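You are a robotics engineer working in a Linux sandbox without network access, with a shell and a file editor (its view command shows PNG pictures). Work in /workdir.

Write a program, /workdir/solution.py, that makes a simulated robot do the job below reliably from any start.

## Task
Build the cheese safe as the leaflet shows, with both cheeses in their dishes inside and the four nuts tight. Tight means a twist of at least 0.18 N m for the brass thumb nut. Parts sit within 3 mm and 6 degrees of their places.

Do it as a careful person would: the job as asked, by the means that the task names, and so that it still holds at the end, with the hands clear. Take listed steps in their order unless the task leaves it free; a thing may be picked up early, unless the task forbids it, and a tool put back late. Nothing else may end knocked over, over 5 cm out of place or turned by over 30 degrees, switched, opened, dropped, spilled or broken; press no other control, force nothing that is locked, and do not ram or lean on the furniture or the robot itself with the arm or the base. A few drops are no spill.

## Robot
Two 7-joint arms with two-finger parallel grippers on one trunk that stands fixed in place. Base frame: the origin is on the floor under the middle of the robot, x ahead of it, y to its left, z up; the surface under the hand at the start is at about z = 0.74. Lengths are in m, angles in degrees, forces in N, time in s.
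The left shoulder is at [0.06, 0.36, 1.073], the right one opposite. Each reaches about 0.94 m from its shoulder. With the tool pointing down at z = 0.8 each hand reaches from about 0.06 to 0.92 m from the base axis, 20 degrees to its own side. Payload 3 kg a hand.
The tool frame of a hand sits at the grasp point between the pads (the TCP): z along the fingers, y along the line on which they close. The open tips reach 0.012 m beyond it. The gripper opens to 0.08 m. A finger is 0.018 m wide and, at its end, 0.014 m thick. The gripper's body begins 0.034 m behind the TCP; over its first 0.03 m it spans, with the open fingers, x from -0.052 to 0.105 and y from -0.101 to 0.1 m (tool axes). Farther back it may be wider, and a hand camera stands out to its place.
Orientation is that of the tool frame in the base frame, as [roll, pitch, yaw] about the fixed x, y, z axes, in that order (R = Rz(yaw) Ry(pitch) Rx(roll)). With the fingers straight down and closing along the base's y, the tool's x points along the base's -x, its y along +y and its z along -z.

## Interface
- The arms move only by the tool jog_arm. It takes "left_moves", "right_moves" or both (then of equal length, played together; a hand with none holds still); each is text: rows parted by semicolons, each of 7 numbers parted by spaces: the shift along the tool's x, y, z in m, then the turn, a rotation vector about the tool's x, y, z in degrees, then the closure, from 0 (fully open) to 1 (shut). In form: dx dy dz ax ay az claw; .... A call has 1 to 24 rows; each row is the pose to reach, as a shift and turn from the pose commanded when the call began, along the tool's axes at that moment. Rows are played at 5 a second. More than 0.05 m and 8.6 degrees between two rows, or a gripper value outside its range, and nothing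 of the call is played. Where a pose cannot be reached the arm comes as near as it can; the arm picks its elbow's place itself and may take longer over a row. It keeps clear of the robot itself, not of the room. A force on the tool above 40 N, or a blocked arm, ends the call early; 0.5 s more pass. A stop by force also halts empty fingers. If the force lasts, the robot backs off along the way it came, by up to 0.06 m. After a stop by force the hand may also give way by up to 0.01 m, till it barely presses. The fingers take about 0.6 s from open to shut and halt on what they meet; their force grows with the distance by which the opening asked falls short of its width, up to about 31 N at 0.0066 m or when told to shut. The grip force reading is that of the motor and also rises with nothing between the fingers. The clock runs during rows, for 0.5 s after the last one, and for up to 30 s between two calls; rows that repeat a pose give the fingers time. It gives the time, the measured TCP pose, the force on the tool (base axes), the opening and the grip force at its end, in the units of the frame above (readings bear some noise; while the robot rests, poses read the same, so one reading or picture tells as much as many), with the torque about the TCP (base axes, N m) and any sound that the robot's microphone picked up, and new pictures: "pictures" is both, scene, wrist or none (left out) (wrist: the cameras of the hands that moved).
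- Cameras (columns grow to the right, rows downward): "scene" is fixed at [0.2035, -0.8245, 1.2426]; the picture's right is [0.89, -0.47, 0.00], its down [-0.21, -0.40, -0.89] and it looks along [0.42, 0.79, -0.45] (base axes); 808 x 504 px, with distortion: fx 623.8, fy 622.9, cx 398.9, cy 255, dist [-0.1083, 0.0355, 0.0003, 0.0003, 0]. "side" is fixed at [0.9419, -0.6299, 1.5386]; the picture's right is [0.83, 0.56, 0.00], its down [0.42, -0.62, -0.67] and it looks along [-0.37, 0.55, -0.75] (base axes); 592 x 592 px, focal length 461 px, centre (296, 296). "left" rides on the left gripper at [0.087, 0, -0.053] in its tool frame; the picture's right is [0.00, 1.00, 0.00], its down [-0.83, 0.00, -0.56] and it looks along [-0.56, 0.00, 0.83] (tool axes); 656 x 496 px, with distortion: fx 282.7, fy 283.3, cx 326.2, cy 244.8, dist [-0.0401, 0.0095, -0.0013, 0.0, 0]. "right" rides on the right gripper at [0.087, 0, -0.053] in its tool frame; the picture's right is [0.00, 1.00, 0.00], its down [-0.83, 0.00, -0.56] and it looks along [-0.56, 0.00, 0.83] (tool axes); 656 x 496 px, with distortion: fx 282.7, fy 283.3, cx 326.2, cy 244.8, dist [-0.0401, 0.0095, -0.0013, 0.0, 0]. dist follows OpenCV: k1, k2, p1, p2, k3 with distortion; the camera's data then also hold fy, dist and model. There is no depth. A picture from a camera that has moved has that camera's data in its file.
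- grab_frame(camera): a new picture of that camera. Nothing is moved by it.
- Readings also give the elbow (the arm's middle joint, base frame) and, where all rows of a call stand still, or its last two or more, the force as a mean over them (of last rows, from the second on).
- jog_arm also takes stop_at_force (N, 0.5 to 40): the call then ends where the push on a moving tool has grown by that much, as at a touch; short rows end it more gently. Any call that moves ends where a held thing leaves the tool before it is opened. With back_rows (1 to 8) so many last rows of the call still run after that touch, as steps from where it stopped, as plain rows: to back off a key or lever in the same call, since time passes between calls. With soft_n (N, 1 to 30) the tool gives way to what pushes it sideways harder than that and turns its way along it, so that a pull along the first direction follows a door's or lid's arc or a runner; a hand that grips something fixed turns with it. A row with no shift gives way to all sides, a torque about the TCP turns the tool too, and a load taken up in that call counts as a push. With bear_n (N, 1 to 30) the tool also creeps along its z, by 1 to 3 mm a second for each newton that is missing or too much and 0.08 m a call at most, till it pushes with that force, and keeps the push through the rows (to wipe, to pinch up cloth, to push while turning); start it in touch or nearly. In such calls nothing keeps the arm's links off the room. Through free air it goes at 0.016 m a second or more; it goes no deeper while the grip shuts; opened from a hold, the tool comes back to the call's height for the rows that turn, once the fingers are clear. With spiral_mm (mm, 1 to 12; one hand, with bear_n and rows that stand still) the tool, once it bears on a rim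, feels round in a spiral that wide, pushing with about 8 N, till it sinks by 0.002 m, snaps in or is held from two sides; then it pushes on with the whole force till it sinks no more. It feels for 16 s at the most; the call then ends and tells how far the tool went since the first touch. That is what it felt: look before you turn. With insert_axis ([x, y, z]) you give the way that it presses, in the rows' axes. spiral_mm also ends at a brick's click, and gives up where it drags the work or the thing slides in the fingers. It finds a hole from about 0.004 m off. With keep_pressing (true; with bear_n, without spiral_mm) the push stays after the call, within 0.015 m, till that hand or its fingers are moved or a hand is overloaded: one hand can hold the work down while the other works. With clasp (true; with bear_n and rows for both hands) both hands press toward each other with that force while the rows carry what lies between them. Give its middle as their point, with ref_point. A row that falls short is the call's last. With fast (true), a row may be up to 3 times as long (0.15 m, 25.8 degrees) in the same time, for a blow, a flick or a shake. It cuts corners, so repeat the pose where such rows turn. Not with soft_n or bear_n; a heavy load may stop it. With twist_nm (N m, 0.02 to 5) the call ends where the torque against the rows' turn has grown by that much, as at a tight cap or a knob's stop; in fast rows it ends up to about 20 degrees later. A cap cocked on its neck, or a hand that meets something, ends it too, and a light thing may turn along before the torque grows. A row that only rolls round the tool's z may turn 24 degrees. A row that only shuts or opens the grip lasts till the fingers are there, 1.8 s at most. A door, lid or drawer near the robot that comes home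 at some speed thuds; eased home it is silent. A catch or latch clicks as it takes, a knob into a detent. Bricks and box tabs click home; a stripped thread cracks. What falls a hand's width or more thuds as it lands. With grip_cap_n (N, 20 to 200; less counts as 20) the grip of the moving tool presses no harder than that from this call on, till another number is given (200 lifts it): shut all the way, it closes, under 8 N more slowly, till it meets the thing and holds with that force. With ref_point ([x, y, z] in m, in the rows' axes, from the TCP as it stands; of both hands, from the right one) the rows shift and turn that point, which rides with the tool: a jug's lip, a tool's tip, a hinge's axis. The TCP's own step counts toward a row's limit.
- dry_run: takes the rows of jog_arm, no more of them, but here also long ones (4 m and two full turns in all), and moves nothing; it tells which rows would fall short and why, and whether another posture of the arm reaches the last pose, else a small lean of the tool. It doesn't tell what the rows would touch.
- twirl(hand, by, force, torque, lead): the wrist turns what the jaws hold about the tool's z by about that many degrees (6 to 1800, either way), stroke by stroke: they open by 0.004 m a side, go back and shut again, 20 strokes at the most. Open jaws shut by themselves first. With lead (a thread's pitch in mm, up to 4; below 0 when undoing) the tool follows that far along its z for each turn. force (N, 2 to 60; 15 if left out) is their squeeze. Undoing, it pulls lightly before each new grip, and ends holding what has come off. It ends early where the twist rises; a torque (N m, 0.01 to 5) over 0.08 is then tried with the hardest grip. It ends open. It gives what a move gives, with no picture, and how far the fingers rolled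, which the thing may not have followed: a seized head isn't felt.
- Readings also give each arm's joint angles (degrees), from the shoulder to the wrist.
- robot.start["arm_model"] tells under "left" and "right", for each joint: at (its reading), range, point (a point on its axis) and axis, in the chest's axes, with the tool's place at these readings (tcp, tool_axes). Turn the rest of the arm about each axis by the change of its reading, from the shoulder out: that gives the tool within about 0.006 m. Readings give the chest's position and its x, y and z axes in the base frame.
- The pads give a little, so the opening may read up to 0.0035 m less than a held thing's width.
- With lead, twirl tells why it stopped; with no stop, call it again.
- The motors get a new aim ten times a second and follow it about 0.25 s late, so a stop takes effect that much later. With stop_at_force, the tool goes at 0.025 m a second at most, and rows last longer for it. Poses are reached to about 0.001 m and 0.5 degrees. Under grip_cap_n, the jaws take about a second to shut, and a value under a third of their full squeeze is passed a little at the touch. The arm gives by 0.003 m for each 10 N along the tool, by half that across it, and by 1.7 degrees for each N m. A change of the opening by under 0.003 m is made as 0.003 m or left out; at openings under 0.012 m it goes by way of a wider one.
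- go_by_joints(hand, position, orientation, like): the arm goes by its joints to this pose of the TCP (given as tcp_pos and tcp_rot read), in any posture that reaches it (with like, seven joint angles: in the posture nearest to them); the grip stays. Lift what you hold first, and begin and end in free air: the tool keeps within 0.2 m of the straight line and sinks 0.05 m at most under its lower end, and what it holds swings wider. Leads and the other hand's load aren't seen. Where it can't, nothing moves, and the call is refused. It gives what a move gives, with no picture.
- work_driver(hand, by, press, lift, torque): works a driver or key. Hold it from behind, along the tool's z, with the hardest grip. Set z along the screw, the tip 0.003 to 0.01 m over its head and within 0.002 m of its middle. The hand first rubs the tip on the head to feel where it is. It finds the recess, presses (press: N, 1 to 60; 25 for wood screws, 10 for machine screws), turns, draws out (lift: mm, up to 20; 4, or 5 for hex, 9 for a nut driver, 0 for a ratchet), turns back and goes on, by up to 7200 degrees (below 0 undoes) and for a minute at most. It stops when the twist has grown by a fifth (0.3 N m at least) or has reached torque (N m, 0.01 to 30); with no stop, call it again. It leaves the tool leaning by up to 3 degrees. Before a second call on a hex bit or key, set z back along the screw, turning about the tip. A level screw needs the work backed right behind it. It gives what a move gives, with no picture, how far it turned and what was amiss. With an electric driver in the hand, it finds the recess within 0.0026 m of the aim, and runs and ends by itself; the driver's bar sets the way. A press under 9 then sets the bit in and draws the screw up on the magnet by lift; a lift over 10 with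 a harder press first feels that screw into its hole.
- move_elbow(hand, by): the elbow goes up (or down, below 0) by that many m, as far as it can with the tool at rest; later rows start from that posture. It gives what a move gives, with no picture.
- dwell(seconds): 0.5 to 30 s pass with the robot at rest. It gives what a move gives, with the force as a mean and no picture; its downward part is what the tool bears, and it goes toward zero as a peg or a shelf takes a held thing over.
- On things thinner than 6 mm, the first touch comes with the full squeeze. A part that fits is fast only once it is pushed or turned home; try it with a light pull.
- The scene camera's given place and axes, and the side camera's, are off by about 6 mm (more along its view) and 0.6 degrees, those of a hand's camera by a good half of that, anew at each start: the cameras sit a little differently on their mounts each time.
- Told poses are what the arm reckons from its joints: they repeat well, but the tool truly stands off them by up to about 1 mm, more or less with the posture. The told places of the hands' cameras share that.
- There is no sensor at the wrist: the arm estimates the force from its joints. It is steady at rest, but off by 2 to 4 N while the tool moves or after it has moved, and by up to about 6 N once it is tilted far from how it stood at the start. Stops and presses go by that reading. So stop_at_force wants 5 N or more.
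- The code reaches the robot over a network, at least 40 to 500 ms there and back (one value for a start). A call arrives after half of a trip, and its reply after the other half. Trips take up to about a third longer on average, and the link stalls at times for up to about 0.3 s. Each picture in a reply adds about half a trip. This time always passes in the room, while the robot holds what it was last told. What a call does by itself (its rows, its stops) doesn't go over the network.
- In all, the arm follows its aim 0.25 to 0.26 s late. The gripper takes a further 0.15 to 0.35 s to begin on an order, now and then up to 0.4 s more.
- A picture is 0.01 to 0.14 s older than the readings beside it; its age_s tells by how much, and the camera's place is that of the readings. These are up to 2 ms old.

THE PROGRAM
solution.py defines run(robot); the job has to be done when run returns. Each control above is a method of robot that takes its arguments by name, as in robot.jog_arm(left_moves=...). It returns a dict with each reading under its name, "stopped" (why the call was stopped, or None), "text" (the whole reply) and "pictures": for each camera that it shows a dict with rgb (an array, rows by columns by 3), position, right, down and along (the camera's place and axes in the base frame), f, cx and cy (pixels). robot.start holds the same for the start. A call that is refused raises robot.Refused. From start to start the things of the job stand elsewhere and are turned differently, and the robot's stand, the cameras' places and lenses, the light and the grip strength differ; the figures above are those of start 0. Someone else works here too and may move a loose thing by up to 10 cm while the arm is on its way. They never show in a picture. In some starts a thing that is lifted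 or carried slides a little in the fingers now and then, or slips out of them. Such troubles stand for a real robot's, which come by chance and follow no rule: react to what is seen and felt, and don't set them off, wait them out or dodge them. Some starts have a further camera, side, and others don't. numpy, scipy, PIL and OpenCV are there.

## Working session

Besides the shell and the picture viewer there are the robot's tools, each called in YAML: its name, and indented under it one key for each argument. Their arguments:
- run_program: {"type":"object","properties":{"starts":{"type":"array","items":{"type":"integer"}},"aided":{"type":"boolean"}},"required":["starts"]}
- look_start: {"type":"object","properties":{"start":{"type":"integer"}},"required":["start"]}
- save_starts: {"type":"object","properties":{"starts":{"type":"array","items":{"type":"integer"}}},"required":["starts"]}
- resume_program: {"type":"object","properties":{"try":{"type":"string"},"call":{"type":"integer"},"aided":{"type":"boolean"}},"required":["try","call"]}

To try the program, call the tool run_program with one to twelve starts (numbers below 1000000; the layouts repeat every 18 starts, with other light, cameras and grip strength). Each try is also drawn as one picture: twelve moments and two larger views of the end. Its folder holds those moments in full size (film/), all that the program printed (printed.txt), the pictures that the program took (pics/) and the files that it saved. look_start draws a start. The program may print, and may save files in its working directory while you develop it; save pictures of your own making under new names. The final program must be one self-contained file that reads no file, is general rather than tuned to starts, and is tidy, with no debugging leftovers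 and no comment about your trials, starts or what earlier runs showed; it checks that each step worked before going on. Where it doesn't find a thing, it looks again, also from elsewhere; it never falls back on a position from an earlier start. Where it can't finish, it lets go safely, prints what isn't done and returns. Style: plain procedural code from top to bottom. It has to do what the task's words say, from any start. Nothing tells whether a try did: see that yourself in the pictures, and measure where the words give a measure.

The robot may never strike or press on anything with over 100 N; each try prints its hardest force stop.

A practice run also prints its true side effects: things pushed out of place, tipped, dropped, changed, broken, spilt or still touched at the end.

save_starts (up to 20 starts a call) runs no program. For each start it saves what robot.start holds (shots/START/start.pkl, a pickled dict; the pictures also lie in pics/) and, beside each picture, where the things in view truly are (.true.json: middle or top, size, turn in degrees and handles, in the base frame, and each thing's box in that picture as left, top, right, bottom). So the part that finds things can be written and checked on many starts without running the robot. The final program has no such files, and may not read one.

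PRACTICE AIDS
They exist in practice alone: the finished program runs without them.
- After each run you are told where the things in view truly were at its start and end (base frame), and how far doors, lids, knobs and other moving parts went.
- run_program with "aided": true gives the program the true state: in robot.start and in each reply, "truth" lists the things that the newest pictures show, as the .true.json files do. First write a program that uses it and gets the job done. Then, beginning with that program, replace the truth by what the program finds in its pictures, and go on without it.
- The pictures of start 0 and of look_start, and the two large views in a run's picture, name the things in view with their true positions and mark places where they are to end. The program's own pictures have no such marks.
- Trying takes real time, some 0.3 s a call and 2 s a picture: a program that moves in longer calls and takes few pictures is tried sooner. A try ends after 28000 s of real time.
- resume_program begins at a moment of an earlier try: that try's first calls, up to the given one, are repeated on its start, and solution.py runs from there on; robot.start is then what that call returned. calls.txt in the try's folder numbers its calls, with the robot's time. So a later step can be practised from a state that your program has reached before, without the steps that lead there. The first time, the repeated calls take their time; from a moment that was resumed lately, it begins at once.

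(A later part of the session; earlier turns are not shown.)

View /workdir/runs/002_start1/pics/000_scene.png

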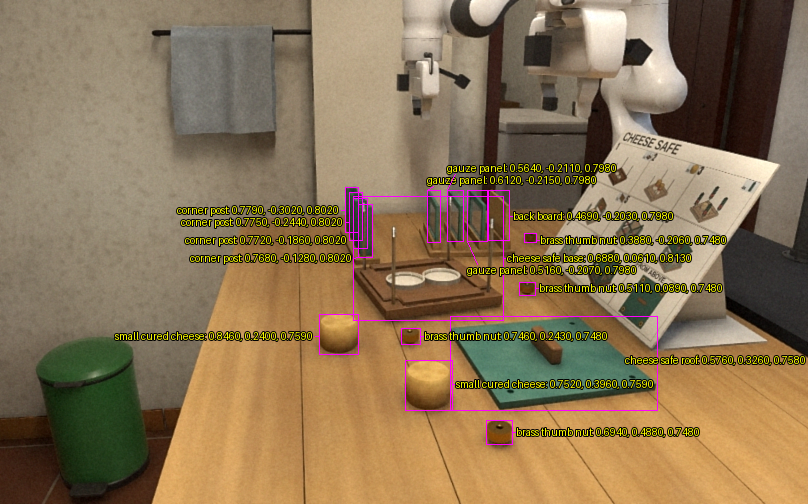

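```bash
cd /workdir; mkdir -p dev; cat > dev/tab.py <<'E'
import pickle,json,glob,numpy as np,cv2
for s in range(18):
    d=pickle.load(open(f'shots/{s}/start.pkl','rb'))
    th={}
    for f in glob.glob(f'shots/{s}/pics/*.true.json'):
        for t in json.load(open(f))['things']:
            th[(t['name'],tuple(t['centre']))]=t
    print('==',s,list(d['pictures']),d['left_tcp_pos'],d['right_tcp_pos'],d['chest position'],'scene',d['pictures']['scene']['position'], d['pictures']['scene']['rgb'].shape, d['pictures']['left']['f'], d['pictures']['left']['rgb'].shape)
    for k,t in sorted(th.items()):
        print('   ',t['name'],t['centre'],t['size'],t['yaw'],t['tilt'],t['foot_top_z'], {k:v for k,v in t.items() if k not in ('name','centre','size','yaw','tilt','foot_top_z','box')} or '')
E
python3 dev/tab.py > dev/tab.txt; head -120 dev/tab.txt; grep == dev/tab.txt
python3 - <<'E'
import pickle,numpy as np,cv2
for cam in ['scene','left','right']:
  for part in range(2):
    ims=[]
    for s in range(part*9,part*9+9):
        d=pickle.load(open(f'/workdir/shots/{s}/start.pkl','rb'))
        im=cv2.resize(d['pictures'][cam]['rgb'][:,:,::-1],(640,400) if cam=='scene' else (600,450),interpolation=cv2.INTER_AREA).copy()
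        cv2.putText(im,str(s),(5,25),0,0.9,(0,255,255),2)
        ims.append(im)
    cv2.imwrite(f'/workdir/dev/m_{cam}{part}.png',np.vstack([np.hstack(ims[i*3:i*3+3]) for i in range(3)]))
E
```

```text
== 0 ['scene', 'right', 'left', 'side'] [0.4941, 0.2419, 1.0257] [0.5122, -0.2608, 1.0653] [-0.0, -0.0001, 1.073] scene [ 0.2035 -0.8245  1.2426] (504, 808, 3) 282.7 (496, 656, 3)
    back board [0.888, 0.267, 0.798] [0.148, 0.006, 0.093] -79.0 0 [0.752, 0.845] 
    brass thumb nut [0.454, -0.313, 0.748] [0.027, 0.027, 0.016] 54.0 0 [0.74, 0.756] 
    brass thumb nut [0.645, -0.432, 0.748] [0.027, 0.027, 0.016] -113.0 0 [0.74, 0.756] 
    brass thumb nut [0.846, -0.058, 0.748] [0.027, 0.027, 0.016] 8.0 0 [0.74, 0.756] 
    brass thumb nut [0.848, 0.021, 0.748] [0.027, 0.027, 0.016] 100.0 0 [0.74, 0.756] 
    cheese safe base [0.648, 0.021, 0.813] [0.2, 0.2, 0.147] -86.0 0 [0.74, 0.887] 
    cheese safe roof [0.795, -0.26, 0.758] [0.206, 0.206, 0.036] -90.0 0 [0.74, 0.776] 
    corner post [0.503, 0.201, 0.802] [0.024, 0.024, 0.1] 82.0 0 [0.752, 0.852] 
    corner post [0.511, 0.259, 0.802] [0.024, 0.024, 0.1] -8.0 0 [0.752, 0.852] 
    corner post [0.52, 0.316, 0.802] [0.024, 0.024, 0.1] -98.0 0 [0.752, 0.852] 
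    corner post [0.528, 0.373, 0.802] [0.024, 0.024, 0.1] -98.0 0 [0.752, 0.852] 
    gauze panel [0.746, 0.24, 0.798] [0.149, 0.006, 0.093] -79.0 0 [0.752, 0.845] 
    gauze panel [0.794, 0.249, 0.798] [0.149, 0.006, 0.093] -79.0 0 [0.752, 0.845] 
    gauze panel [0.841, 0.258, 0.798] [0.149, 0.006, 0.093] -79.0 0 [0.752, 0.845] 
    small cured cheese [0.576, -0.201, 0.759] [0.055, 0.055, 0.038] 151.0 0 [0.74, 0.778] 
    small cured cheese [0.618, -0.286, 0.759] [0.055, 0.055, 0.038] 86.0 0 [0.74, 0.778] 
== 1 ['scene', 'right', 'left', 'side'] [0.5593, 0.2807, 1.0755] [0.6213, -0.3189, 1.0178] [-0.0, 0.0001, 1.073] scene [0.8893 0.9916 1.1223] (504, 808, 3) 282.7 (496, 656, 3)
    back board [0.469, -0.203, 0.798] [0.148, 0.006, 0.093] 85.0 0 [0.752, 0.845] 
    brass thumb nut [0.388, -0.206, 0.748] [0.027, 0.027, 0.016] -127.0 0 [0.74, 0.756] 
    brass thumb nut [0.511, 0.089, 0.748] [0.027, 0.027, 0.016] -43.0 0 [0.74, 0.756] 
    brass thumb nut [0.694, 0.488, 0.748] [0.027, 0.027, 0.016] -6.0 0 [0.74, 0.756] 
    brass thumb nut [0.746, 0.243, 0.748] [0.027, 0.027, 0.016] -163.0 0 [0.74, 0.756] 
    cheese safe base [0.688, 0.061, 0.813] [0.2, 0.2, 0.147] 9.0 0 [0.74, 0.887] 
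    cheese safe roof [0.576, 0.326, 0.758] [0.206, 0.206, 0.036] -88.0 0 [0.74, 0.776] 
    corner post [0.768, -0.128, 0.802] [0.024, 0.024, 0.1] -86.0 0 [0.752, 0.852] 
    corner post [0.772, -0.186, 0.802] [0.024, 0.024, 0.1] -176.0 0 [0.752, 0.852] 
    corner post [0.775, -0.244, 0.802] [0.024, 0.024, 0.1] 94.0 0 [0.752, 0.852] 
    corner post [0.779, -0.302, 0.802] [0.024, 0.024, 0.1] 94.0 0 [0.752, 0.852] 
    gauze panel [0.516, -0.207, 0.798] [0.149, 0.006, 0.093] 85.0 0 [0.752, 0.845] 
    gauze panel [0.564, -0.211, 0.798] [0.149, 0.006, 0.093] 85.0 0 [0.752, 0.845] 
    gauze panel [0.612, -0.215, 0.798] [0.149, 0.006, 0.093] 85.0 0 [0.752, 0.845] 
    small cured cheese [0.752, 0.396, 0.759] [0.055, 0.055, 0.038] -49.0 0 [0.74, 0.778] 
    small cured cheese [0.846, 0.24, 0.759] [0.055, 0.055, 0.038] 5.0 0 [0.74, 0.778] 
== 2 ['scene', 'right', 'left', 'side'] [0.4969, 0.164, 1.0819] [0.6221, -0.2336, 1.0832] [-0.0001, -0.0, 1.0732] scene [ 0.0495 -1.268   1.3034] (504, 808, 3) 282.7 (496, 656, 3)
    back board [0.74, 0.332, 0.798] [0.148, 0.006, 0.093] -92.0 0 [0.752, 0.845] 
    brass thumb nut [0.497, -0.174, 0.748] [0.027, 0.027, 0.016] 18.0 0 [0.74, 0.756] 
    brass thumb nut [0.659, -0.198, 0.748] [0.027, 0.027, 0.016] 68.0 0 [0.74, 0.756] 
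    brass thumb nut [0.669, -0.141, 0.748] [0.027, 0.027, 0.016] 165.0 0 [0.74, 0.756] 
    brass thumb nut [0.731, -0.154, 0.748] [0.027, 0.027, 0.016] 32.0 0 [0.74, 0.756] 
    cheese safe base [0.615, 0.044, 0.813] [0.2, 0.2, 0.147] 102.0 0 [0.74, 0.887] 
    cheese safe roof [0.675, -0.363, 0.758] [0.206, 0.206, 0.036] -21.0 0 [0.74, 0.776] 
    corner post [0.369, 0.293, 0.802] [0.024, 0.024, 0.1] -64.0 0 [0.752, 0.852] 
    corner post [0.394, 0.241, 0.802] [0.024, 0.024, 0.1] -64.0 0 [0.752, 0.852] 
    corner post [0.42, 0.189, 0.802] [0.024, 0.024, 0.1] 26.0 0 [0.752, 0.852] 
    corner post [0.445, 0.137, 0.802] [0.024, 0.024, 0.1] 116.0 0 [0.752, 0.852] 
    gauze panel [0.596, 0.336, 0.798] [0.149, 0.006, 0.093] -92.0 0 [0.752, 0.845] 
    gauze panel [0.644, 0.335, 0.798] [0.149, 0.006, 0.093] -92.0 0 [0.752, 0.845] 
    gauze panel [0.692, 0.334, 0.798] [0.149, 0.006, 0.093] -92.0 0 [0.752, 0.845] 
    small cured cheese [0.417, -0.386, 0.759] [0.055, 0.055, 0.038] -117.0 0 [0.74, 0.778] 
    small cured cheese [0.475, -0.266, 0.759] [0.055, 0.055, 0.038] 64.0 0 [0.74, 0.778] 
== 3 ['scene', 'right', 'left', 'side'] [0.6231, 0.2313, 1.0332] [0.575, -0.2307, 1.0647] [0.0, 0.0001, 1.0729] scene [ 0.2313 -0.9988  1.2015] (504, 808, 3) 282.7 (496, 656, 3)
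    back board [0.846, 0.215, 0.798] [0.148, 0.006, 0.093] -94.0 0 [0.752, 0.845] 
    brass thumb nut [0.591, -0.245, 0.748] [0.027, 0.027, 0.016] -172.0 0 [0.74, 0.756] 
    brass thumb nut [0.704, -0.225, 0.748] [0.027, 0.027, 0.016] 160.0 0 [0.74, 0.756] 
    brass thumb nut [0.805, -0.24, 0.748] [0.027, 0.027, 0.016] -141.0 0 [0.74, 0.756] 
    brass thumb nut [0.858, 0.016, 0.748] [0.027, 0.027, 0.016] -91.0 0 [0.74, 0.756] 
    cheese safe base [0.688, -0.065, 0.813] [0.2, 0.2, 0.147] -168.0 0 [0.74, 0.887] 
    cheese safe roof [0.756, -0.432, 0.758] [0.206, 0.206, 0.036] -94.0 0 [0.74, 0.776] 
    corner post [0.549, 0.099, 0.802] [0.024, 0.024, 0.1] 85.0 0 [0.752, 0.852] 
    corner post [0.554, 0.157, 0.802] [0.024, 0.024, 0.1] -5.0 0 [0.752, 0.852] 
    corner post [0.559, 0.215, 0.802] [0.024, 0.024, 0.1] -95.0 0 [0.752, 0.852] 
    corner post [0.564, 0.272, 0.802] [0.024, 0.024, 0.1] -95.0 0 [0.752, 0.852] 
    gauze panel [0.703, 0.226, 0.798] [0.149, 0.006, 0.093] -94.0 0 [0.752, 0.845] 
    gauze panel [0.751, 0.222, 0.798] [0.149, 0.006, 0.093] -94.0 0 [0.752, 0.845] 
    gauze panel [0.799, 0.219, 0.798] [0.149, 0.006, 0.093] -94.0 0 [0.752, 0.845] 
    small cured cheese [0.496, -0.018, 0.759] [0.055, 0.055, 0.038] 61.0 0 [0.74, 0.778] 
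    small cured cheese [0.512, -0.327, 0.759] [0.055, 0.055, 0.038] 125.0 0 [0.74, 0.778] 
== 4 ['scene', 'right', 'left', 'side'] [0.4726, 0.2198, 1.0241] [0.5296, -0.1547, 1.0877] [-0.0, 0.0, 1.0729] scene [ 0.2085 -1.0003  1.2217] (504, 808, 3) 282.7 (496, 656, 3)
    back board [0.83, 0.308, 0.798] [0.148, 0.006, 0.093] -92.0 0 [0.752, 0.845] 
    brass thumb nut [0.466, -0.103, 0.748] [0.027, 0.027, 0.016] -179.0 0 [0.74, 0.756] 
    brass thumb nut [0.581, 0.039, 0.748] [0.027, 0.027, 0.016] -139.0 0 [0.74, 0.756] 
    brass thumb nut [0.706, -0.158, 0.748] [0.027, 0.027, 0.016] 22.0 0 [0.74, 0.756] 
    brass thumb nut [0.816, -0.222, 0.748] [0.027, 0.027, 0.016] 15.0 0 [0.74, 0.756] 
    cheese safe base [0.743, 0.067, 0.813] [0.2, 0.2, 0.147] -4.0 0 [0.74, 0.887] 
    cheese safe roof [0.894, -0.409, 0.758] [0.206, 0.206, 0.036] 91.0 0 [0.74, 0.776] 
    corner post [0.537, 0.359, 0.802] [0.024, 0.024, 0.1] -76.0 0 [0.752, 0.852] 
    corner post [0.551, 0.303, 0.802] [0.024, 0.024, 0.1] -76.0 0 [0.752, 0.852] 
    corner post [0.565, 0.246, 0.802] [0.024, 0.024, 0.1] 14.0 0 [0.752, 0.852] 
    corner post [0.579, 0.19, 0.802] [0.024, 0.024, 0.1] 104.0 0 [0.752, 0.852] 
    gauze panel [0.686, 0.313, 0.798] [0.149, 0.006, 0.093] -92.0 0 [0.752, 0.845] 
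    gauze panel [0.734, 0.311, 0.798] [0.149, 0.006, 0.093] -92.0 0 [0.752, 0.845] 
    gauze panel [0.782, 0.31, 0.798] [0.149, 0.006, 0.093] -92.0 0 [0.752, 0.845] 
    small cured cheese [0.524, -0.373, 0.759] [0.055, 0.055, 0.038] 129.0 0 [0.74, 0.778] 
    small cured cheese [0.624, -0.17, 0.759] [0.055, 0.055, 0.038] -178.0 0 [0.74, 0.778] 
== 5 ['scene', 'right', 'left', 'side'] [0.5532, 0.4172, 1.0218] [0.5518, -0.1077, 1.0415] [-0.0001, 0.0002, 1.0731] scene [ 0.1911 -1.0309  1.1398] (504, 808, 3) 282.7 (496, 656, 3)
    back board [0.792, 0.282, 0.798] [0.148, 0.006, 0.093] -101.0 0 [0.752, 0.845] 
    brass thumb nut [0.341, -0.369, 0.748] [0.027, 0.027, 0.016] -80.0 0 [0.74, 0.756] 
    brass thumb nut [0.522, -0.099, 0.748] [0.027, 0.027, 0.016] 34.0 0 [0.74, 0.756] 
    brass thumb nut [0.53, 0.187, 0.748] [0.027, 0.027, 0.016] -129.0 0 [0.74, 0.756] 
    brass thumb nut [0.731, -0.113, 0.748] [0.027, 0.027, 0.016] -61.0 0 [0.74, 0.756] 
    cheese safe base [0.693, 0.042, 0.813] [0.2, 0.2, 0.147] -13.0 0 [0.74, 0.887] 
    cheese safe roof [0.719, -0.373, 0.758] [0.206, 0.206, 0.036] 145.0 0 [0.74, 0.776] 
    corner post [0.411, 0.375, 0.802] [0.024, 0.024, 0.1] -87.0 0 [0.752, 0.852] 
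    corner post [0.413, 0.317, 0.802] [0.024, 0.024, 0.1] -87.0 0 [0.752, 0.852] 
    corner post [0.416, 0.259, 0.802] [0.024, 0.024, 0.1] 3.0 0 [0.752, 0.852] 
    corner post [0.419, 0.201, 0.802] [0.024, 0.024, 0.1] 93.0 0 [0.752, 0.852] 
    gauze panel [0.651, 0.31, 0.798] [0.149, 0.006, 0.093] -101.0 0 [0.752, 0.845] 
    gauze panel [0.698, 0.301, 0.798] [0.149, 0.006, 0.093] -101.0 0 [0.752, 0.845] 
    gauze panel [0.745, 0.291, 0.798] [0.149, 0.006, 0.093] -101.0 0 [0.752, 0.845] 
    small cured cheese [0.397, -0.084, 0.759] [0.055, 0.055, 0.038] -46.0 0 [0.74, 0.778] 
    small cured cheese [0.61, -0.171, 0.759] [0.055, 0.055, 0.038] 95.0 0 [0.74, 0.778] 
== 6 ['scene', 'right', 'left', 'side'] [0.5963, 0.3207, 0.9875] [0.4784, -0.0801, 1.0225] [-0.0, 0.0001, 1.073] scene [ 0.1141 -1.4506  1.5393] (504, 808, 3) 282.7 (496, 656, 3)
    back board [0.85, 0.464, 0.798] [0.148, 0.006, 0.093] -101.0 0 [0.752, 0.845] 
    brass thumb nut [0.615, -0.217, 0.748] [0.027, 0.027, 0.016] -55.0 0 [0.74, 0.756] 
    brass thumb nut [0.655, -0.39, 0.748] [0.027, 0.027, 0.016] -24.0 0 [0.74, 0.756] 
    brass thumb nut [0.752, 0.036, 0.748] [0.027, 0.027, 0.016] -96.0 0 [0.74, 0.756] 
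    brass thumb nut [0.78, 0.089, 0.748] [0.027, 0.027, 0.016] 140.0 0 [0.74, 0.756] 
    cheese safe base [0.723, 0.225, 0.813] [0.2, 0.2, 0.147] -89.0 0 [0.74, 0.887] 
    cheese safe roof [0.76, -0.203, 0.758] [0.206, 0.206, 0.036] -85.0 0 [0.74, 0.776] 
    corner post [0.604, 0.419, 0.802] [0.024, 0.024, 0.1] 85.0 0 [0.752, 0.852] 
    corner post [0.609, 0.477, 0.802] [0.024, 0.024, 0.1] -5.0 0 [0.752, 0.852] 
    corner post [0.614, 0.535, 0.802] [0.024, 0.024, 0.1] -95.0 0 [0.752, 0.852] 
    corner post [0.619, 0.593, 0.802] [0.024, 0.024, 0.1] -95.0 0 [0.752, 0.852] 
    gauze panel [0.709, 0.492, 0.798] [0.149, 0.006, 0.093] -101.0 0 [0.752, 0.845] 
    gauze panel [0.756, 0.483, 0.798] [0.149, 0.006, 0.093] -101.0 0 [0.752, 0.845] 
    gauze panel [0.803, 0.473, 0.798] [0.149, 0.006, 0.093] -101.0 0 [0.752, 0.845] 
    small cured cheese [0.492, -0.275, 0.759] [0.055, 0.055, 0.038] 16.0 0 [0.74, 0.778] 
    small cured cheese [0.576, 0.067, 0.759] [0.055, 0.055, 0.038] -141.0 0 [0.74, 0.778] 
== 7 ['scene', 'right', 'left', 'side'] [0.6118, 0.3064, 1.0303] [0.563, -0.1794, 0.9907] [0.0001, -0.0002, 1.073] scene [ 0.3161 -0.8881  1.1095] (504, 808, 3) 282.7 (496, 656, 3)
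== 0 ['scene', 'right', 'left', 'side'] [0.4941, 0.2419, 1.0257] [0.5122, -0.2608, 1.0653] [-0.0, -0.0001, 1.073] scene [ 0.2035 -0.8245  1.2426] (504, 808, 3) 282.7 (496, 656, 3)
== 1 ['scene', 'right', 'left', 'side'] [0.5593, 0.2807, 1.0755] [0.6213, -0.3189, 1.0178] [-0.0, 0.0001, 1.073] scene [0.8893 0.9916 1.1223] (504, 808, 3) 282.7 (496, 656, 3)
== 2 ['scene', 'right', 'left', 'side'] [0.4969, 0.164, 1.0819] [0.6221, -0.2336, 1.0832] [-0.0001, -0.0, 1.0732] scene [ 0.0495 -1.268   1.3034] (504, 808, 3) 282.7 (496, 656, 3)
== 3 ['scene', 'right', 'left', 'side'] [0.6231, 0.2313, 1.0332] [0.575, -0.2307, 1.0647] [0.0, 0.0001, 1.0729] scene [ 0.2313 -0.9988  1.2015] (504, 808, 3) 282.7 (496, 656, 3)
== 4 ['scene', 'right', 'left', 'side'] [0.4726, 0.2198, 1.0241] [0.5296, -0.1547, 1.0877] [-0.0, 0.0, 1.0729] scene [ 0.2085 -1.0003  1.2217] (504, 808, 3) 282.7 (496, 656, 3)
== 5 ['scene', 'right', 'left', 'side'] [0.5532, 0.4172, 1.0218] [0.5518, -0.1077, 1.0415] [-0.0001, 0.0002, 1.0731] scene [ 0.1911 -1.0309  1.1398] (504, 808, 3) 282.7 (496, 656, 3)
== 6 ['scene', 'right', 'left', 'side'] [0.5963, 0.3207, 0.9875] [0.4784, -0.0801, 1.0225] [-0.0, 0.0001, 1.073] scene [ 0.1141 -1.4506  1.5393] (504, 808, 3) 282.7 (496, 656, 3)
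== 7 ['scene', 'right', 'left', 'side'] [0.6118, 0.3064, 1.0303] [0.563, -0.1794, 0.9907] [0.0001, -0.0002, 1.073] scene [ 0.3161 -0.8881  1.1095] (504, 808, 3) 282.7 (496, 656, 3)
== 8 ['scene', 'right', 'left', 'side'] [0.4451, 0.2557, 1.031] [0.5492, -0.2441, 1.0185] [-0.0, 0.0, 1.073] scene [-0.1473 -1.045   1.3848] (504, 808, 3) 282.7 (496, 656, 3)
== 9 ['scene', 'right', 'left', 'side'] [0.46, 0.3048, 1.0873] [0.5125, -0.1128, 1.0386] [-0.0, 0.0001, 1.0728] scene [ 0.241  -1.1401  1.3717] (504, 808, 3) 282.7 (496, 656, 3)
== 10 ['scene', 'right', 'left', 'side'] [0.5293, 0.1536, 1.0259] [0.5181, -0.254, 1.0108] [0.0001, 0.0001, 1.073] scene [-0.0448 -0.7003  1.2596] (504, 808, 3) 282.7 (496, 656, 3)
== 11 ['scene', 'right', 'left', 'side'] [0.5173, 0.2868, 1.0028] [0.605, -0.1644, 0.9869] [0.0001, 0.0001, 1.073] scene [ 0.3707 -0.9343  1.277 ] (504, 808, 3) 282.7 (496, 656, 3)
== 12 ['scene', 'right', 'left', 'side'] [0.6001, 0.3409, 1.0952] [0.5665, -0.1491, 1.0859] [0.0, 0.0001, 1.0728] scene [ 0.2239 -1.1316  1.3603] (504, 808, 3) 282.7 (496, 656, 3)
== 13 ['scene', 'right', 'left', 'side'] [0.5691, 0.2513, 1.0081] [0.5003, -0.2856, 1.0852] [0.0001, 0.0, 1.073] scene [-0.073  -1.0842  1.3941] (504, 808, 3) 282.7 (496, 656, 3)
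== 14 ['scene', 'right', 'left', 'side'] [0.5195, 0.1572, 1.022] [0.5564, -0.292, 1.0696] [-0.0001, -0.0001, 1.0728] scene [ 0.1336 -1.2951  1.3871] (504, 808, 3) 282.7 (496, 656, 3)
== 15 ['scene', 'right', 'left', 'side'] [0.5347, 0.2612, 1.0918] [0.6444, -0.2369, 1.0136] [-0.0001, 0.0001, 1.073] scene [ 0.4323 -0.9415  1.2862] (504, 808, 3) 282.7 (496, 656, 3)
== 16 ['scene', 'right', 'left', 'side'] [0.5086, 0.1126, 1.0741] [0.517, -0.3149, 1.0535] [0.0, -0.0001, 1.073] scene [ 0.3295 -1.0239  1.1582] (504, 808, 3) 282.7 (496, 656, 3)
== 17 ['scene', 'right', 'left', 'side'] [0.5681, 0.239, 1.0512] [0.6215, -0.2911, 1.0268] [0.0001, 0.0001, 1.0729] scene [ 0.0144 -0.9249  1.0792] (504, 808, 3) 282.7 (496, 656, 3)
```

View /workdir/dev/m_scene0.png

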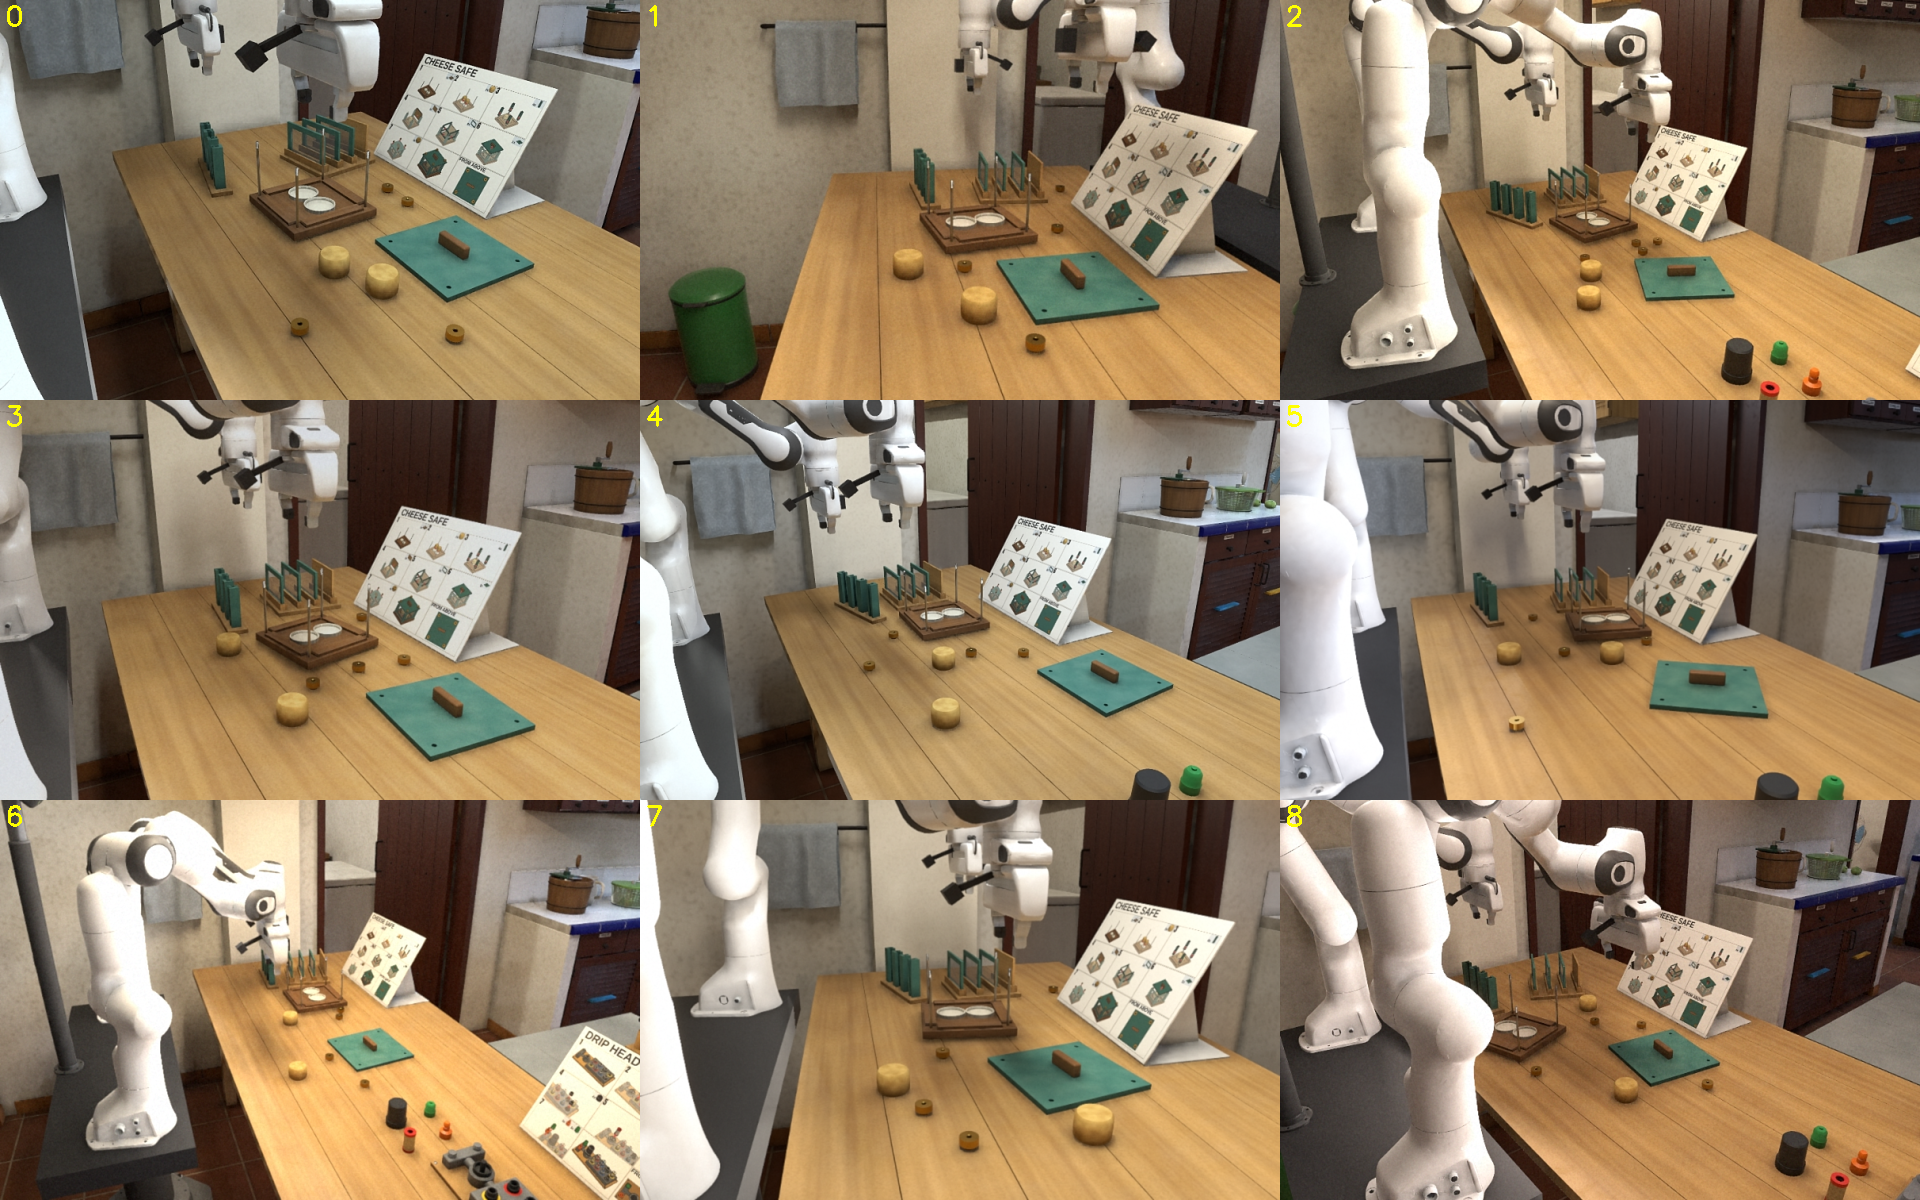

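View /workdir/dev/m_scene1.png

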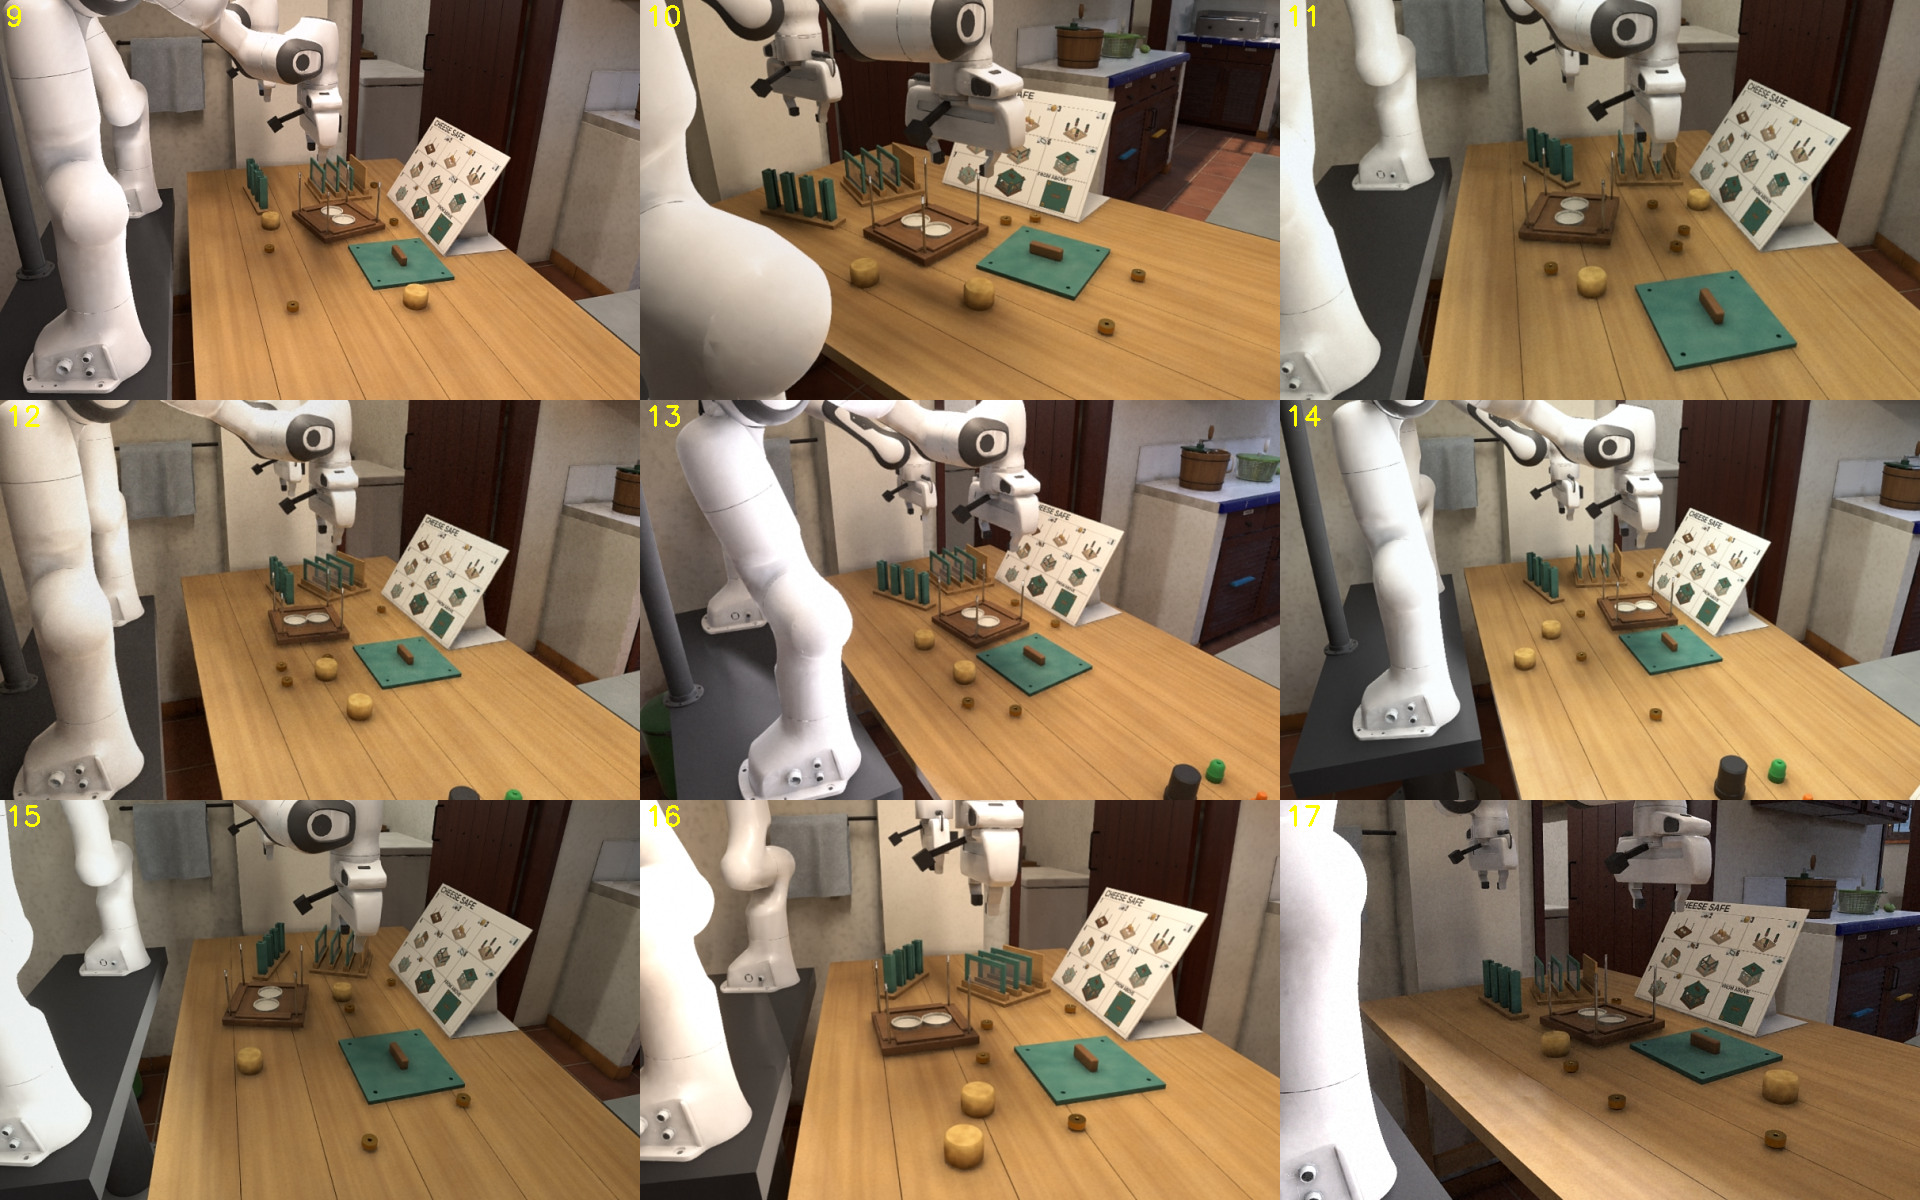

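```bash
cd /workdir; cat > dev/common.py <<'E'
import pickle,json,glob,numpy as np,cv2
def start(s): return pickle.load(open(f'/workdir/shots/{s}/start.pkl','rb'))
def truth(s):
    th={}
    for f in glob.glob(f'/workdir/shots/{s}/pics/*.true.json'):
        for t in json.load(open(f))['things']:
            th[(t['name'],tuple(t['centre']))]=t
    return [th[k] for k in sorted(th)]
def K(p): return np.array([[p['f'],0,p['cx']],[0,p.get('fy',p['f']),p['cy']],[0,0,1]])
def ray(p,uv):
    n=cv2.undistortPoints(np.array(uv,float).reshape(-1,1,2),K(p),np.array(p.get('dist',np.zeros(5)))).reshape(-1,2)
    return n[:,:1]*np.array(p['right'])+n[:,1:]*np.array(p['down'])+np.array(p['along'])
def onz(p,uv,z):
    r=ray(p,uv); o=np.array(p['position']); return o+r*((z-o[2])/r[:,2:])
E
cd dev; python3 - <<'E'
from common import *
for s in range(18):
    T=truth(s); g=lambda n:[t for t in T if n in t['name']]
    b=g('base')[0]; r=g('roof')[0]; P=g('post'); G=g('gauze'); B=g('back')[0]
    f=lambda t:'(%.2f,%.2f)'%tuple(t['centre'][:2])
    print(s,'base',f(b),b['yaw'],'roof',f(r),r['yaw'],'posts',f(P[0]),f(P[-1]),[int(p['yaw']) for p in P],'pan',f(G[0]),'back',f(B),B['yaw'],'ch',*[f(t) for t in g('cured')],'nut',*[f(t) for t in g('nut')], b['foot_top_z'], {tuple(t['size']) for t in T}-{tuple(t['size']) for t in truth(0)})
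d=start(0); p=d['pictures']['scene']
print(onz(p,[(613,272),(475,200)],0.74))
for s in range(4): print({k:(v['f'],v['cx'],v['cy'],v.get('dist')) for k,v in start(s)['pictures'].items() if k in('left','right')})
E
```

```text
0 base (0.65,0.02) -86.0 roof (0.80,-0.26) -90.0 posts (0.50,0.20) (0.53,0.37) [82, -8, -98, -98] pan (0.75,0.24) back (0.89,0.27) -79.0 ch (0.58,-0.20) (0.62,-0.29) nut (0.45,-0.31) (0.65,-0.43) (0.85,-0.06) (0.85,0.02) [0.74, 0.887] set()
1 base (0.69,0.06) 9.0 roof (0.58,0.33) -88.0 posts (0.77,-0.13) (0.78,-0.30) [-86, -176, 94, 94] pan (0.52,-0.21) back (0.47,-0.20) 85.0 ch (0.75,0.40) (0.85,0.24) nut (0.39,-0.21) (0.51,0.09) (0.69,0.49) (0.75,0.24) [0.74, 0.887] set()
2 base (0.61,0.04) 102.0 roof (0.68,-0.36) -21.0 posts (0.37,0.29) (0.45,0.14) [-64, -64, 26, 116] pan (0.60,0.34) back (0.74,0.33) -92.0 ch (0.42,-0.39) (0.47,-0.27) nut (0.50,-0.17) (0.66,-0.20) (0.67,-0.14) (0.73,-0.15) [0.74, 0.887] set()
3 base (0.69,-0.07) -168.0 roof (0.76,-0.43) -94.0 posts (0.55,0.10) (0.56,0.27) [85, -5, -95, -95] pan (0.70,0.23) back (0.85,0.21) -94.0 ch (0.50,-0.02) (0.51,-0.33) nut (0.59,-0.24) (0.70,-0.23) (0.81,-0.24) (0.86,0.02) [0.74, 0.887] set()
4 base (0.74,0.07) -4.0 roof (0.89,-0.41) 91.0 posts (0.54,0.36) (0.58,0.19) [-76, -76, 14, 104] pan (0.69,0.31) back (0.83,0.31) -92.0 ch (0.52,-0.37) (0.62,-0.17) nut (0.47,-0.10) (0.58,0.04) (0.71,-0.16) (0.82,-0.22) [0.74, 0.887] set()
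5 base (0.69,0.04) -13.0 roof (0.72,-0.37) 145.0 posts (0.41,0.38) (0.42,0.20) [-87, -87, 3, 93] pan (0.65,0.31) back (0.79,0.28) -101.0 ch (0.40,-0.08) (0.61,-0.17) nut (0.34,-0.37) (0.52,-0.10) (0.53,0.19) (0.73,-0.11) [0.74, 0.887] set()
6 base (0.72,0.23) -89.0 roof (0.76,-0.20) -85.0 posts (0.60,0.42) (0.62,0.59) [85, -5, -95, -95] pan (0.71,0.49) back (0.85,0.46) -101.0 ch (0.49,-0.28) (0.58,0.07) nut (0.61,-0.22) (0.66,-0.39) (0.75,0.04) (0.78,0.09) [0.74, 0.887] set()
7 base (0.56,0.10) 172.0 roof (0.67,-0.20) -81.0 posts (0.43,0.47) (0.48,0.30) [-75, -75, 15, 105] pan (0.60,0.35) back (0.74,0.36) -88.0 ch (0.37,-0.18) (0.62,-0.38) nut (0.41,-0.27) (0.45,-0.36) (0.47,-0.07) (0.86,0.29) [0.74, 0.887] set()
8 base (0.41,0.04) 110.0 roof (0.66,-0.28) -100.0 posts (0.44,0.23) (0.44,0.41) [90, 0, -90, -90] pan (0.63,0.31) back (0.76,0.24) -118.0 ch (0.47,-0.36) (0.68,0.07) nut (0.36,-0.16) (0.64,-0.03) (0.64,-0.45) (0.73,-0.13) [0.74, 0.887] set()
9 base (0.64,0.11) -75.0 roof (0.72,-0.15) -91.0 posts (0.42,0.41) (0.44,0.24) [-85, -85, 5, 95] pan (0.64,0.35) back (0.78,0.35) -87.0 ch (0.44,0.13) (0.69,-0.32) nut (0.41,-0.02) (0.42,-0.28) (0.80,0.07) (0.84,0.36) [0.74, 0.887] set()
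10 base (0.68,-0.02) -94.0 roof (0.75,-0.29) -85.0 posts (0.54,0.37) (0.59,0.20) [-75, -75, 15, 105] pan (0.74,0.29) back (0.88,0.24) -111.0 ch (0.47,-0.06) (0.55,-0.27) nut (0.61,-0.48) (0.80,-0.46) (0.84,-0.13) (0.90,-0.17) [0.74, 0.887] set()
11 base (0.49,0.02) -108.0 roof (0.67,-0.36) -88.0 posts (0.42,0.38) (0.50,0.22) [-63, -63, 27, 117] pan (0.66,0.27) back (0.80,0.25) -98.0 ch (0.49,-0.25) (0.80,0.03) nut (0.42,-0.18) (0.68,-0.15) (0.69,0.05) (0.72,-0.09) [0.74, 0.887] set()
12 base (0.59,0.10) -5.0 roof (0.77,-0.17) -92.0 posts (0.57,0.43) (0.58,0.26) [-87, -87, 3, 93] pan (0.69,0.34) back (0.83,0.39) -73.0 ch (0.55,-0.17) (0.57,-0.34) nut (0.46,-0.18) (0.46,-0.11) (0.58,-0.11) (0.84,0.13) [0.74, 0.887] set()
13 base (0.61,-0.04) -82.0 roof (0.62,-0.28) -87.0 posts (0.47,0.31) (0.53,0.15) [-67, -67, 23, 113] pan (0.66,0.27) back (0.80,0.27) -93.0 ch (0.42,-0.07) (0.44,-0.26) nut (0.39,-0.35) (0.46,-0.42) (0.78,0.01) (0.80,-0.16) [0.74, 0.887] set()
14 base (0.68,-0.04) -6.0 roof (0.68,-0.27) -89.0 posts (0.43,0.31) (0.47,0.14) [-78, -78, 12, 102] pan (0.60,0.30) back (0.74,0.28) -101.0 ch (0.30,-0.24) (0.40,-0.10) nut (0.45,-0.25) (0.52,-0.01) (0.53,-0.53) (0.82,0.25) [0.74, 0.887] set()
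15 base (0.49,-0.01) -104.0 roof (0.74,-0.30) -88.0 posts (0.50,0.18) (0.57,0.34) [65, -25, -115, -115] pan (0.69,0.25) back (0.82,0.20) -114.0 ch (0.43,-0.26) (0.70,0.00) nut (0.62,-0.50) (0.70,-0.07) (0.82,-0.44) (0.86,0.05) [0.74, 0.887] set()
16 base (0.44,-0.09) 4.0 roof (0.71,-0.32) -88.0 posts (0.39,0.17) (0.48,0.31) [58, -32, -122, -122] pan (0.63,0.10) back (0.76,0.17) -61.0 ch (0.44,-0.51) (0.49,-0.40) nut (0.54,-0.25) (0.58,-0.10) (0.62,-0.48) (0.81,-0.05) [0.74, 0.887] set()
17 base (0.67,-0.08) -88.0 roof (0.72,-0.33) -96.0 posts (0.55,0.11) (0.57,0.29) [85, -5, -95, -95] pan (0.70,0.25) back (0.83,0.19) -113.0 ch (0.49,-0.15) (0.67,-0.53) nut (0.44,-0.40) (0.47,-0.24) (0.54,-0.61) (0.81,0.05) [0.74, 0.887] set()
[[ 0.95923097 -0.17455884  0.74      ]
 [ 0.93342022  0.20951765  0.74      ]]
{'right': (282.7, 326.2, 244.8, array([-0.0401,  0.0095, -0.0013,  0.    ,  0.    ])), 'left': (282.7, 326.2, 244.8, array([-0.0401,  0.0095, -0.0013,  0.    ,  0.    ]))}
{'right': (282.7, 326.2, 244.8, array([-0.0401,  0.0095, -0.0013,  0.    ,  0.    ])), 'left': (282.7, 326.2, 244.8, array([-0.0401,  0.0095, -0.0013,  0.    ,  0.    ]))}
{'right': (282.7, 326.2, 244.8, array([-0.0401,  0.0095, -0.0013,  0.    ,  0.    ])), 'left': (282.7, 326.2, 244.8, array([-0.0401,  0.0095, -0.0013,  0.    ,  0.    ]))}
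{'right': (282.7, 326.2, 244.8, array([-0.0401,  0.0095, -0.0013,  0.    ,  0.    ])), 'left': (282.7, 326.2, 244.8, array([-0.0401,  0.0095, -0.0013,  0.    ,  0.    ]))}
```

```bash
cd /workdir; cat > dev/lib0.py <<'E'
import pickle, numpy as np, cv2
from scipy.spatial.transform import Rotation as Rot
S={}
def down(yaw,tilt=0):
    return Rot.from_euler('z',yaw,degrees=True).as_matrix()@Rot.from_euler('y',-tilt,degrees=True).as_matrix()@np.diag([-1.,1,-1])
def init(robot):
    S['r']=robot.start; S['robot']=robot; S['claw']={h:1-robot.start[h+'_gripper_width']/0.08 for h in('left','right')}; S['n']=0
    for h in S['claw']: S['claw'][h]=float(np.clip(S['claw'][h],0,1)) if robot.start[h+'_grip_force']<5 else 1.0
def pose(h):
    return np.array(S['r'][h+'_tcp_pos']),Rot.from_euler('xyz',S['r'][h+'_tcp_rot'],degrees=True).as_matrix()
def move(h,p=None,R=None,claw=None,step=0.045,hold=0,astep=8,**kw):
    if claw is not None: S['claw'][h]=claw
    p0,R0=pose(h)
    p=p0 if p is None else np.array(p,float); R=R0 if R is None else R
    while True:
        p0,R0=pose(h)
        d=R0.T@(p-p0); w=Rot.from_matrix(R0.T@R).as_rotvec(degrees=True)
        n=max(1,int(np.ceil(max(np.linalg.norm(d)/step,np.linalg.norm(w)/astep))))
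        m=min(n,24-hold)
        rows=[np.r_[d*i/n,w*i/n,S['claw'][h]] for i in range(1,m+1)]
        rows+=[rows[-1]]*hold
        S['r']=S['robot'].jog_arm(**{h+'_moves':';'.join(' '.join('%.5f'%v for v in r) for r in rows)},**kw)
        if m==n or S['r']['stopped']: break
    if S['r']['stopped']: print('stopped',S['r']['stopped'])
    return S['r']
def shot(h,name):
    r=S['robot'].grab_frame(camera=h)
    pic=dict(r['pictures'][h]); 
    if h in('left','right'): pic['tcp']=pose(h); pic['width']=S['r'][h+'_gripper_width']
    pic['truth']=r.get('truth')
    pickle.dump(pic,open(name+'.pkl','wb')); return pic
def cam_to(h,c,R,**kw):
    return move(h,np.array(c)-R@np.array([0.087,0,-0.053]),R,**kw)
E
cat dev/lib0.py > solution.py; cat >> solution.py <<'E'
def run(robot):
    init(robot)
    move('left',[0.45,0.45,1.1],down(0))
    move('right',[0.6,-0.2,1.1],down(0))
    i=0
    for y in (-0.1,0.02,0.13):
        for x,z in ((0.85,0.95),(0.9,1.02)):
            r=cam_to('right',[x,y,z],down(4,45))
            print(r['text']) if i==0 else print(pose('right')[0])
            shot('right','leaf%d'%i); i+=1
    move('right',[0.5,-0.4,1.1],down(0))
    for n,c,yaw in (('base',[0.55,0.02,0.99],0),('post',[0.44,0.22,0.97],0),('post2',[0.46,0.33,0.97],0),('pan',[0.68,0.24,0.98],0)):
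        cam_to('left',[c[0],c[1],1.05],down(yaw))
        cam_to('left',c,down(yaw)); shot('left',n)
        cam_to('left',[c[0],c[1],1.05],down(yaw))
E
```

```text
(no output)
```

run_program:
  starts: [0]
  aided: true

```text
start 0: the program ran to its end; ended at 34 s after 31 calls; force stops 0; side effects: none; picture: runs/003_start0/film.png
truly, at the start (base frame, m): cheese safe base middle [0.648, 0.021, 0.813], turned -86.0 degrees; corner post middle [0.528, 0.373, 0.802], turned -98.0 degrees; corner post middle [0.52, 0.316, 0.802], turned -98.0 degrees; corner post middle [0.511, 0.259, 0.802], turned -8.0 degrees; corner post middle [0.503, 0.201, 0.802], turned 82.0 degrees; gauze panel middle [0.746, 0.24, 0.798], turned -79.0 degrees; gauze panel middle [0.794, 0.249, 0.798], turned -79.0 degrees; gauze panel middle [0.841, 0.258, 0.798], turned -79.0 degrees; back board middle [0.888, 0.267, 0.798], turned -79.0 degrees; small cured cheese middle [0.576, -0.201, 0.759], turned 151.0 degrees; small cured cheese middle [0.618, -0.286, 0.759], turned 86.0 degrees; cheese safe roof middle [0.795, -0.26, 0.758], turned -90.0 degrees; brass thumb nut middle [0.454, -0.313, 0.748], turned 54.0 degrees; brass thumb nut middle [0.645, -0.432, 0.748], turned -113.0 degrees; brass thumb nut middle [0.846, -0.058, 0.748], turned 8.0 degrees; brass thumb nut middle [0.848, 0.021, 0.748], turned 100.0 degrees
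truly, at the end (base frame, m): cheese safe base middle [0.648, 0.021, 0.813], turned -86.0 degrees; corner post middle [0.528, 0.373, 0.802], turned -98.0 degrees; corner post middle [0.52, 0.316, 0.802], turned -98.0 degrees; corner post middle [0.511, 0.259, 0.802], turned -8.0 degrees; corner post middle [0.503, 0.201, 0.802], turned 82.0 degrees; gauze panel middle [0.746, 0.24, 0.798], turned -79.0 degrees; gauze panel middle [0.794, 0.249, 0.798], turned -79.0 degrees; gauze panel middle [0.841, 0.258, 0.798], turned -79.0 degrees; back board middle [0.888, 0.267, 0.798], turned -79.0 degrees; small cured cheese middle [0.576, -0.201, 0.759], turned 151.0 degrees; small cured cheese middle [0.618, -0.286, 0.759], turned 86.0 degrees; cheese safe roof middle [0.795, -0.26, 0.758], turned -90.0 degrees; brass thumb nut middle [0.454, -0.313, 0.748], turned 54.0 degrees; brass thumb nut middle [0.645, -0.432, 0.748], turned -113.0 degrees; brass thumb nut middle [0.846, -0.058, 0.748], turned 8.0 degrees; brass thumb nut middle [0.848, 0.021, 0.748], turned 100.0 degrees
time: 6.1
left_tcp_pos: [0.4501, 0.4498, 1.0997]
left_tcp_rot: [180.0, 0.0, -179.9]
left_ft_force: [1.5, -0.5, 0.6]
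left_torque: [0.0, 0.24, -0.17]
left_gripper_width: 0.08
left_grip_force: 0.1
left_joint angles: [-3.4, -27.5, -8.6, 141.8, -4.3, 65.5, -9.2]
left_elbow: [-0.014, 0.3681, 1.391]
right_tcp_pos: [0.9465, -0.0958, 0.9745]
right_tcp_rot: [179.8, 45.0, -176.3]
right_ft_force: [0.4, -0.7, 1.1]
right_torque: [0.06, 0.01, 0.02]
right_gripper_width: 0.08
right_grip_force: 0.0
right_joint angles: [17.4, 76.2, -0.2, 26.5, -16.6, 34.3, 23.8]
right_elbow: [0.3719, -0.2621, 1.068]
right joints allow a turn about the tool's z of: [0.0, 0.0]
chest position: [-0.0001, -0.0001, 1.073]
chest axes: [[1.0, 0.0, 0.0001], [0.0, 1.0, 0.0], [-0.0001, 0.0, 1.0]]
[ 0.9465 -0.0958  0.9745]
[ 0.9454 -0.0929  0.9746]
[ 0.9453 -0.0917  0.9755]
[ 0.9439 -0.0884  0.9754]
[ 0.9438 -0.0865  0.9765]
```

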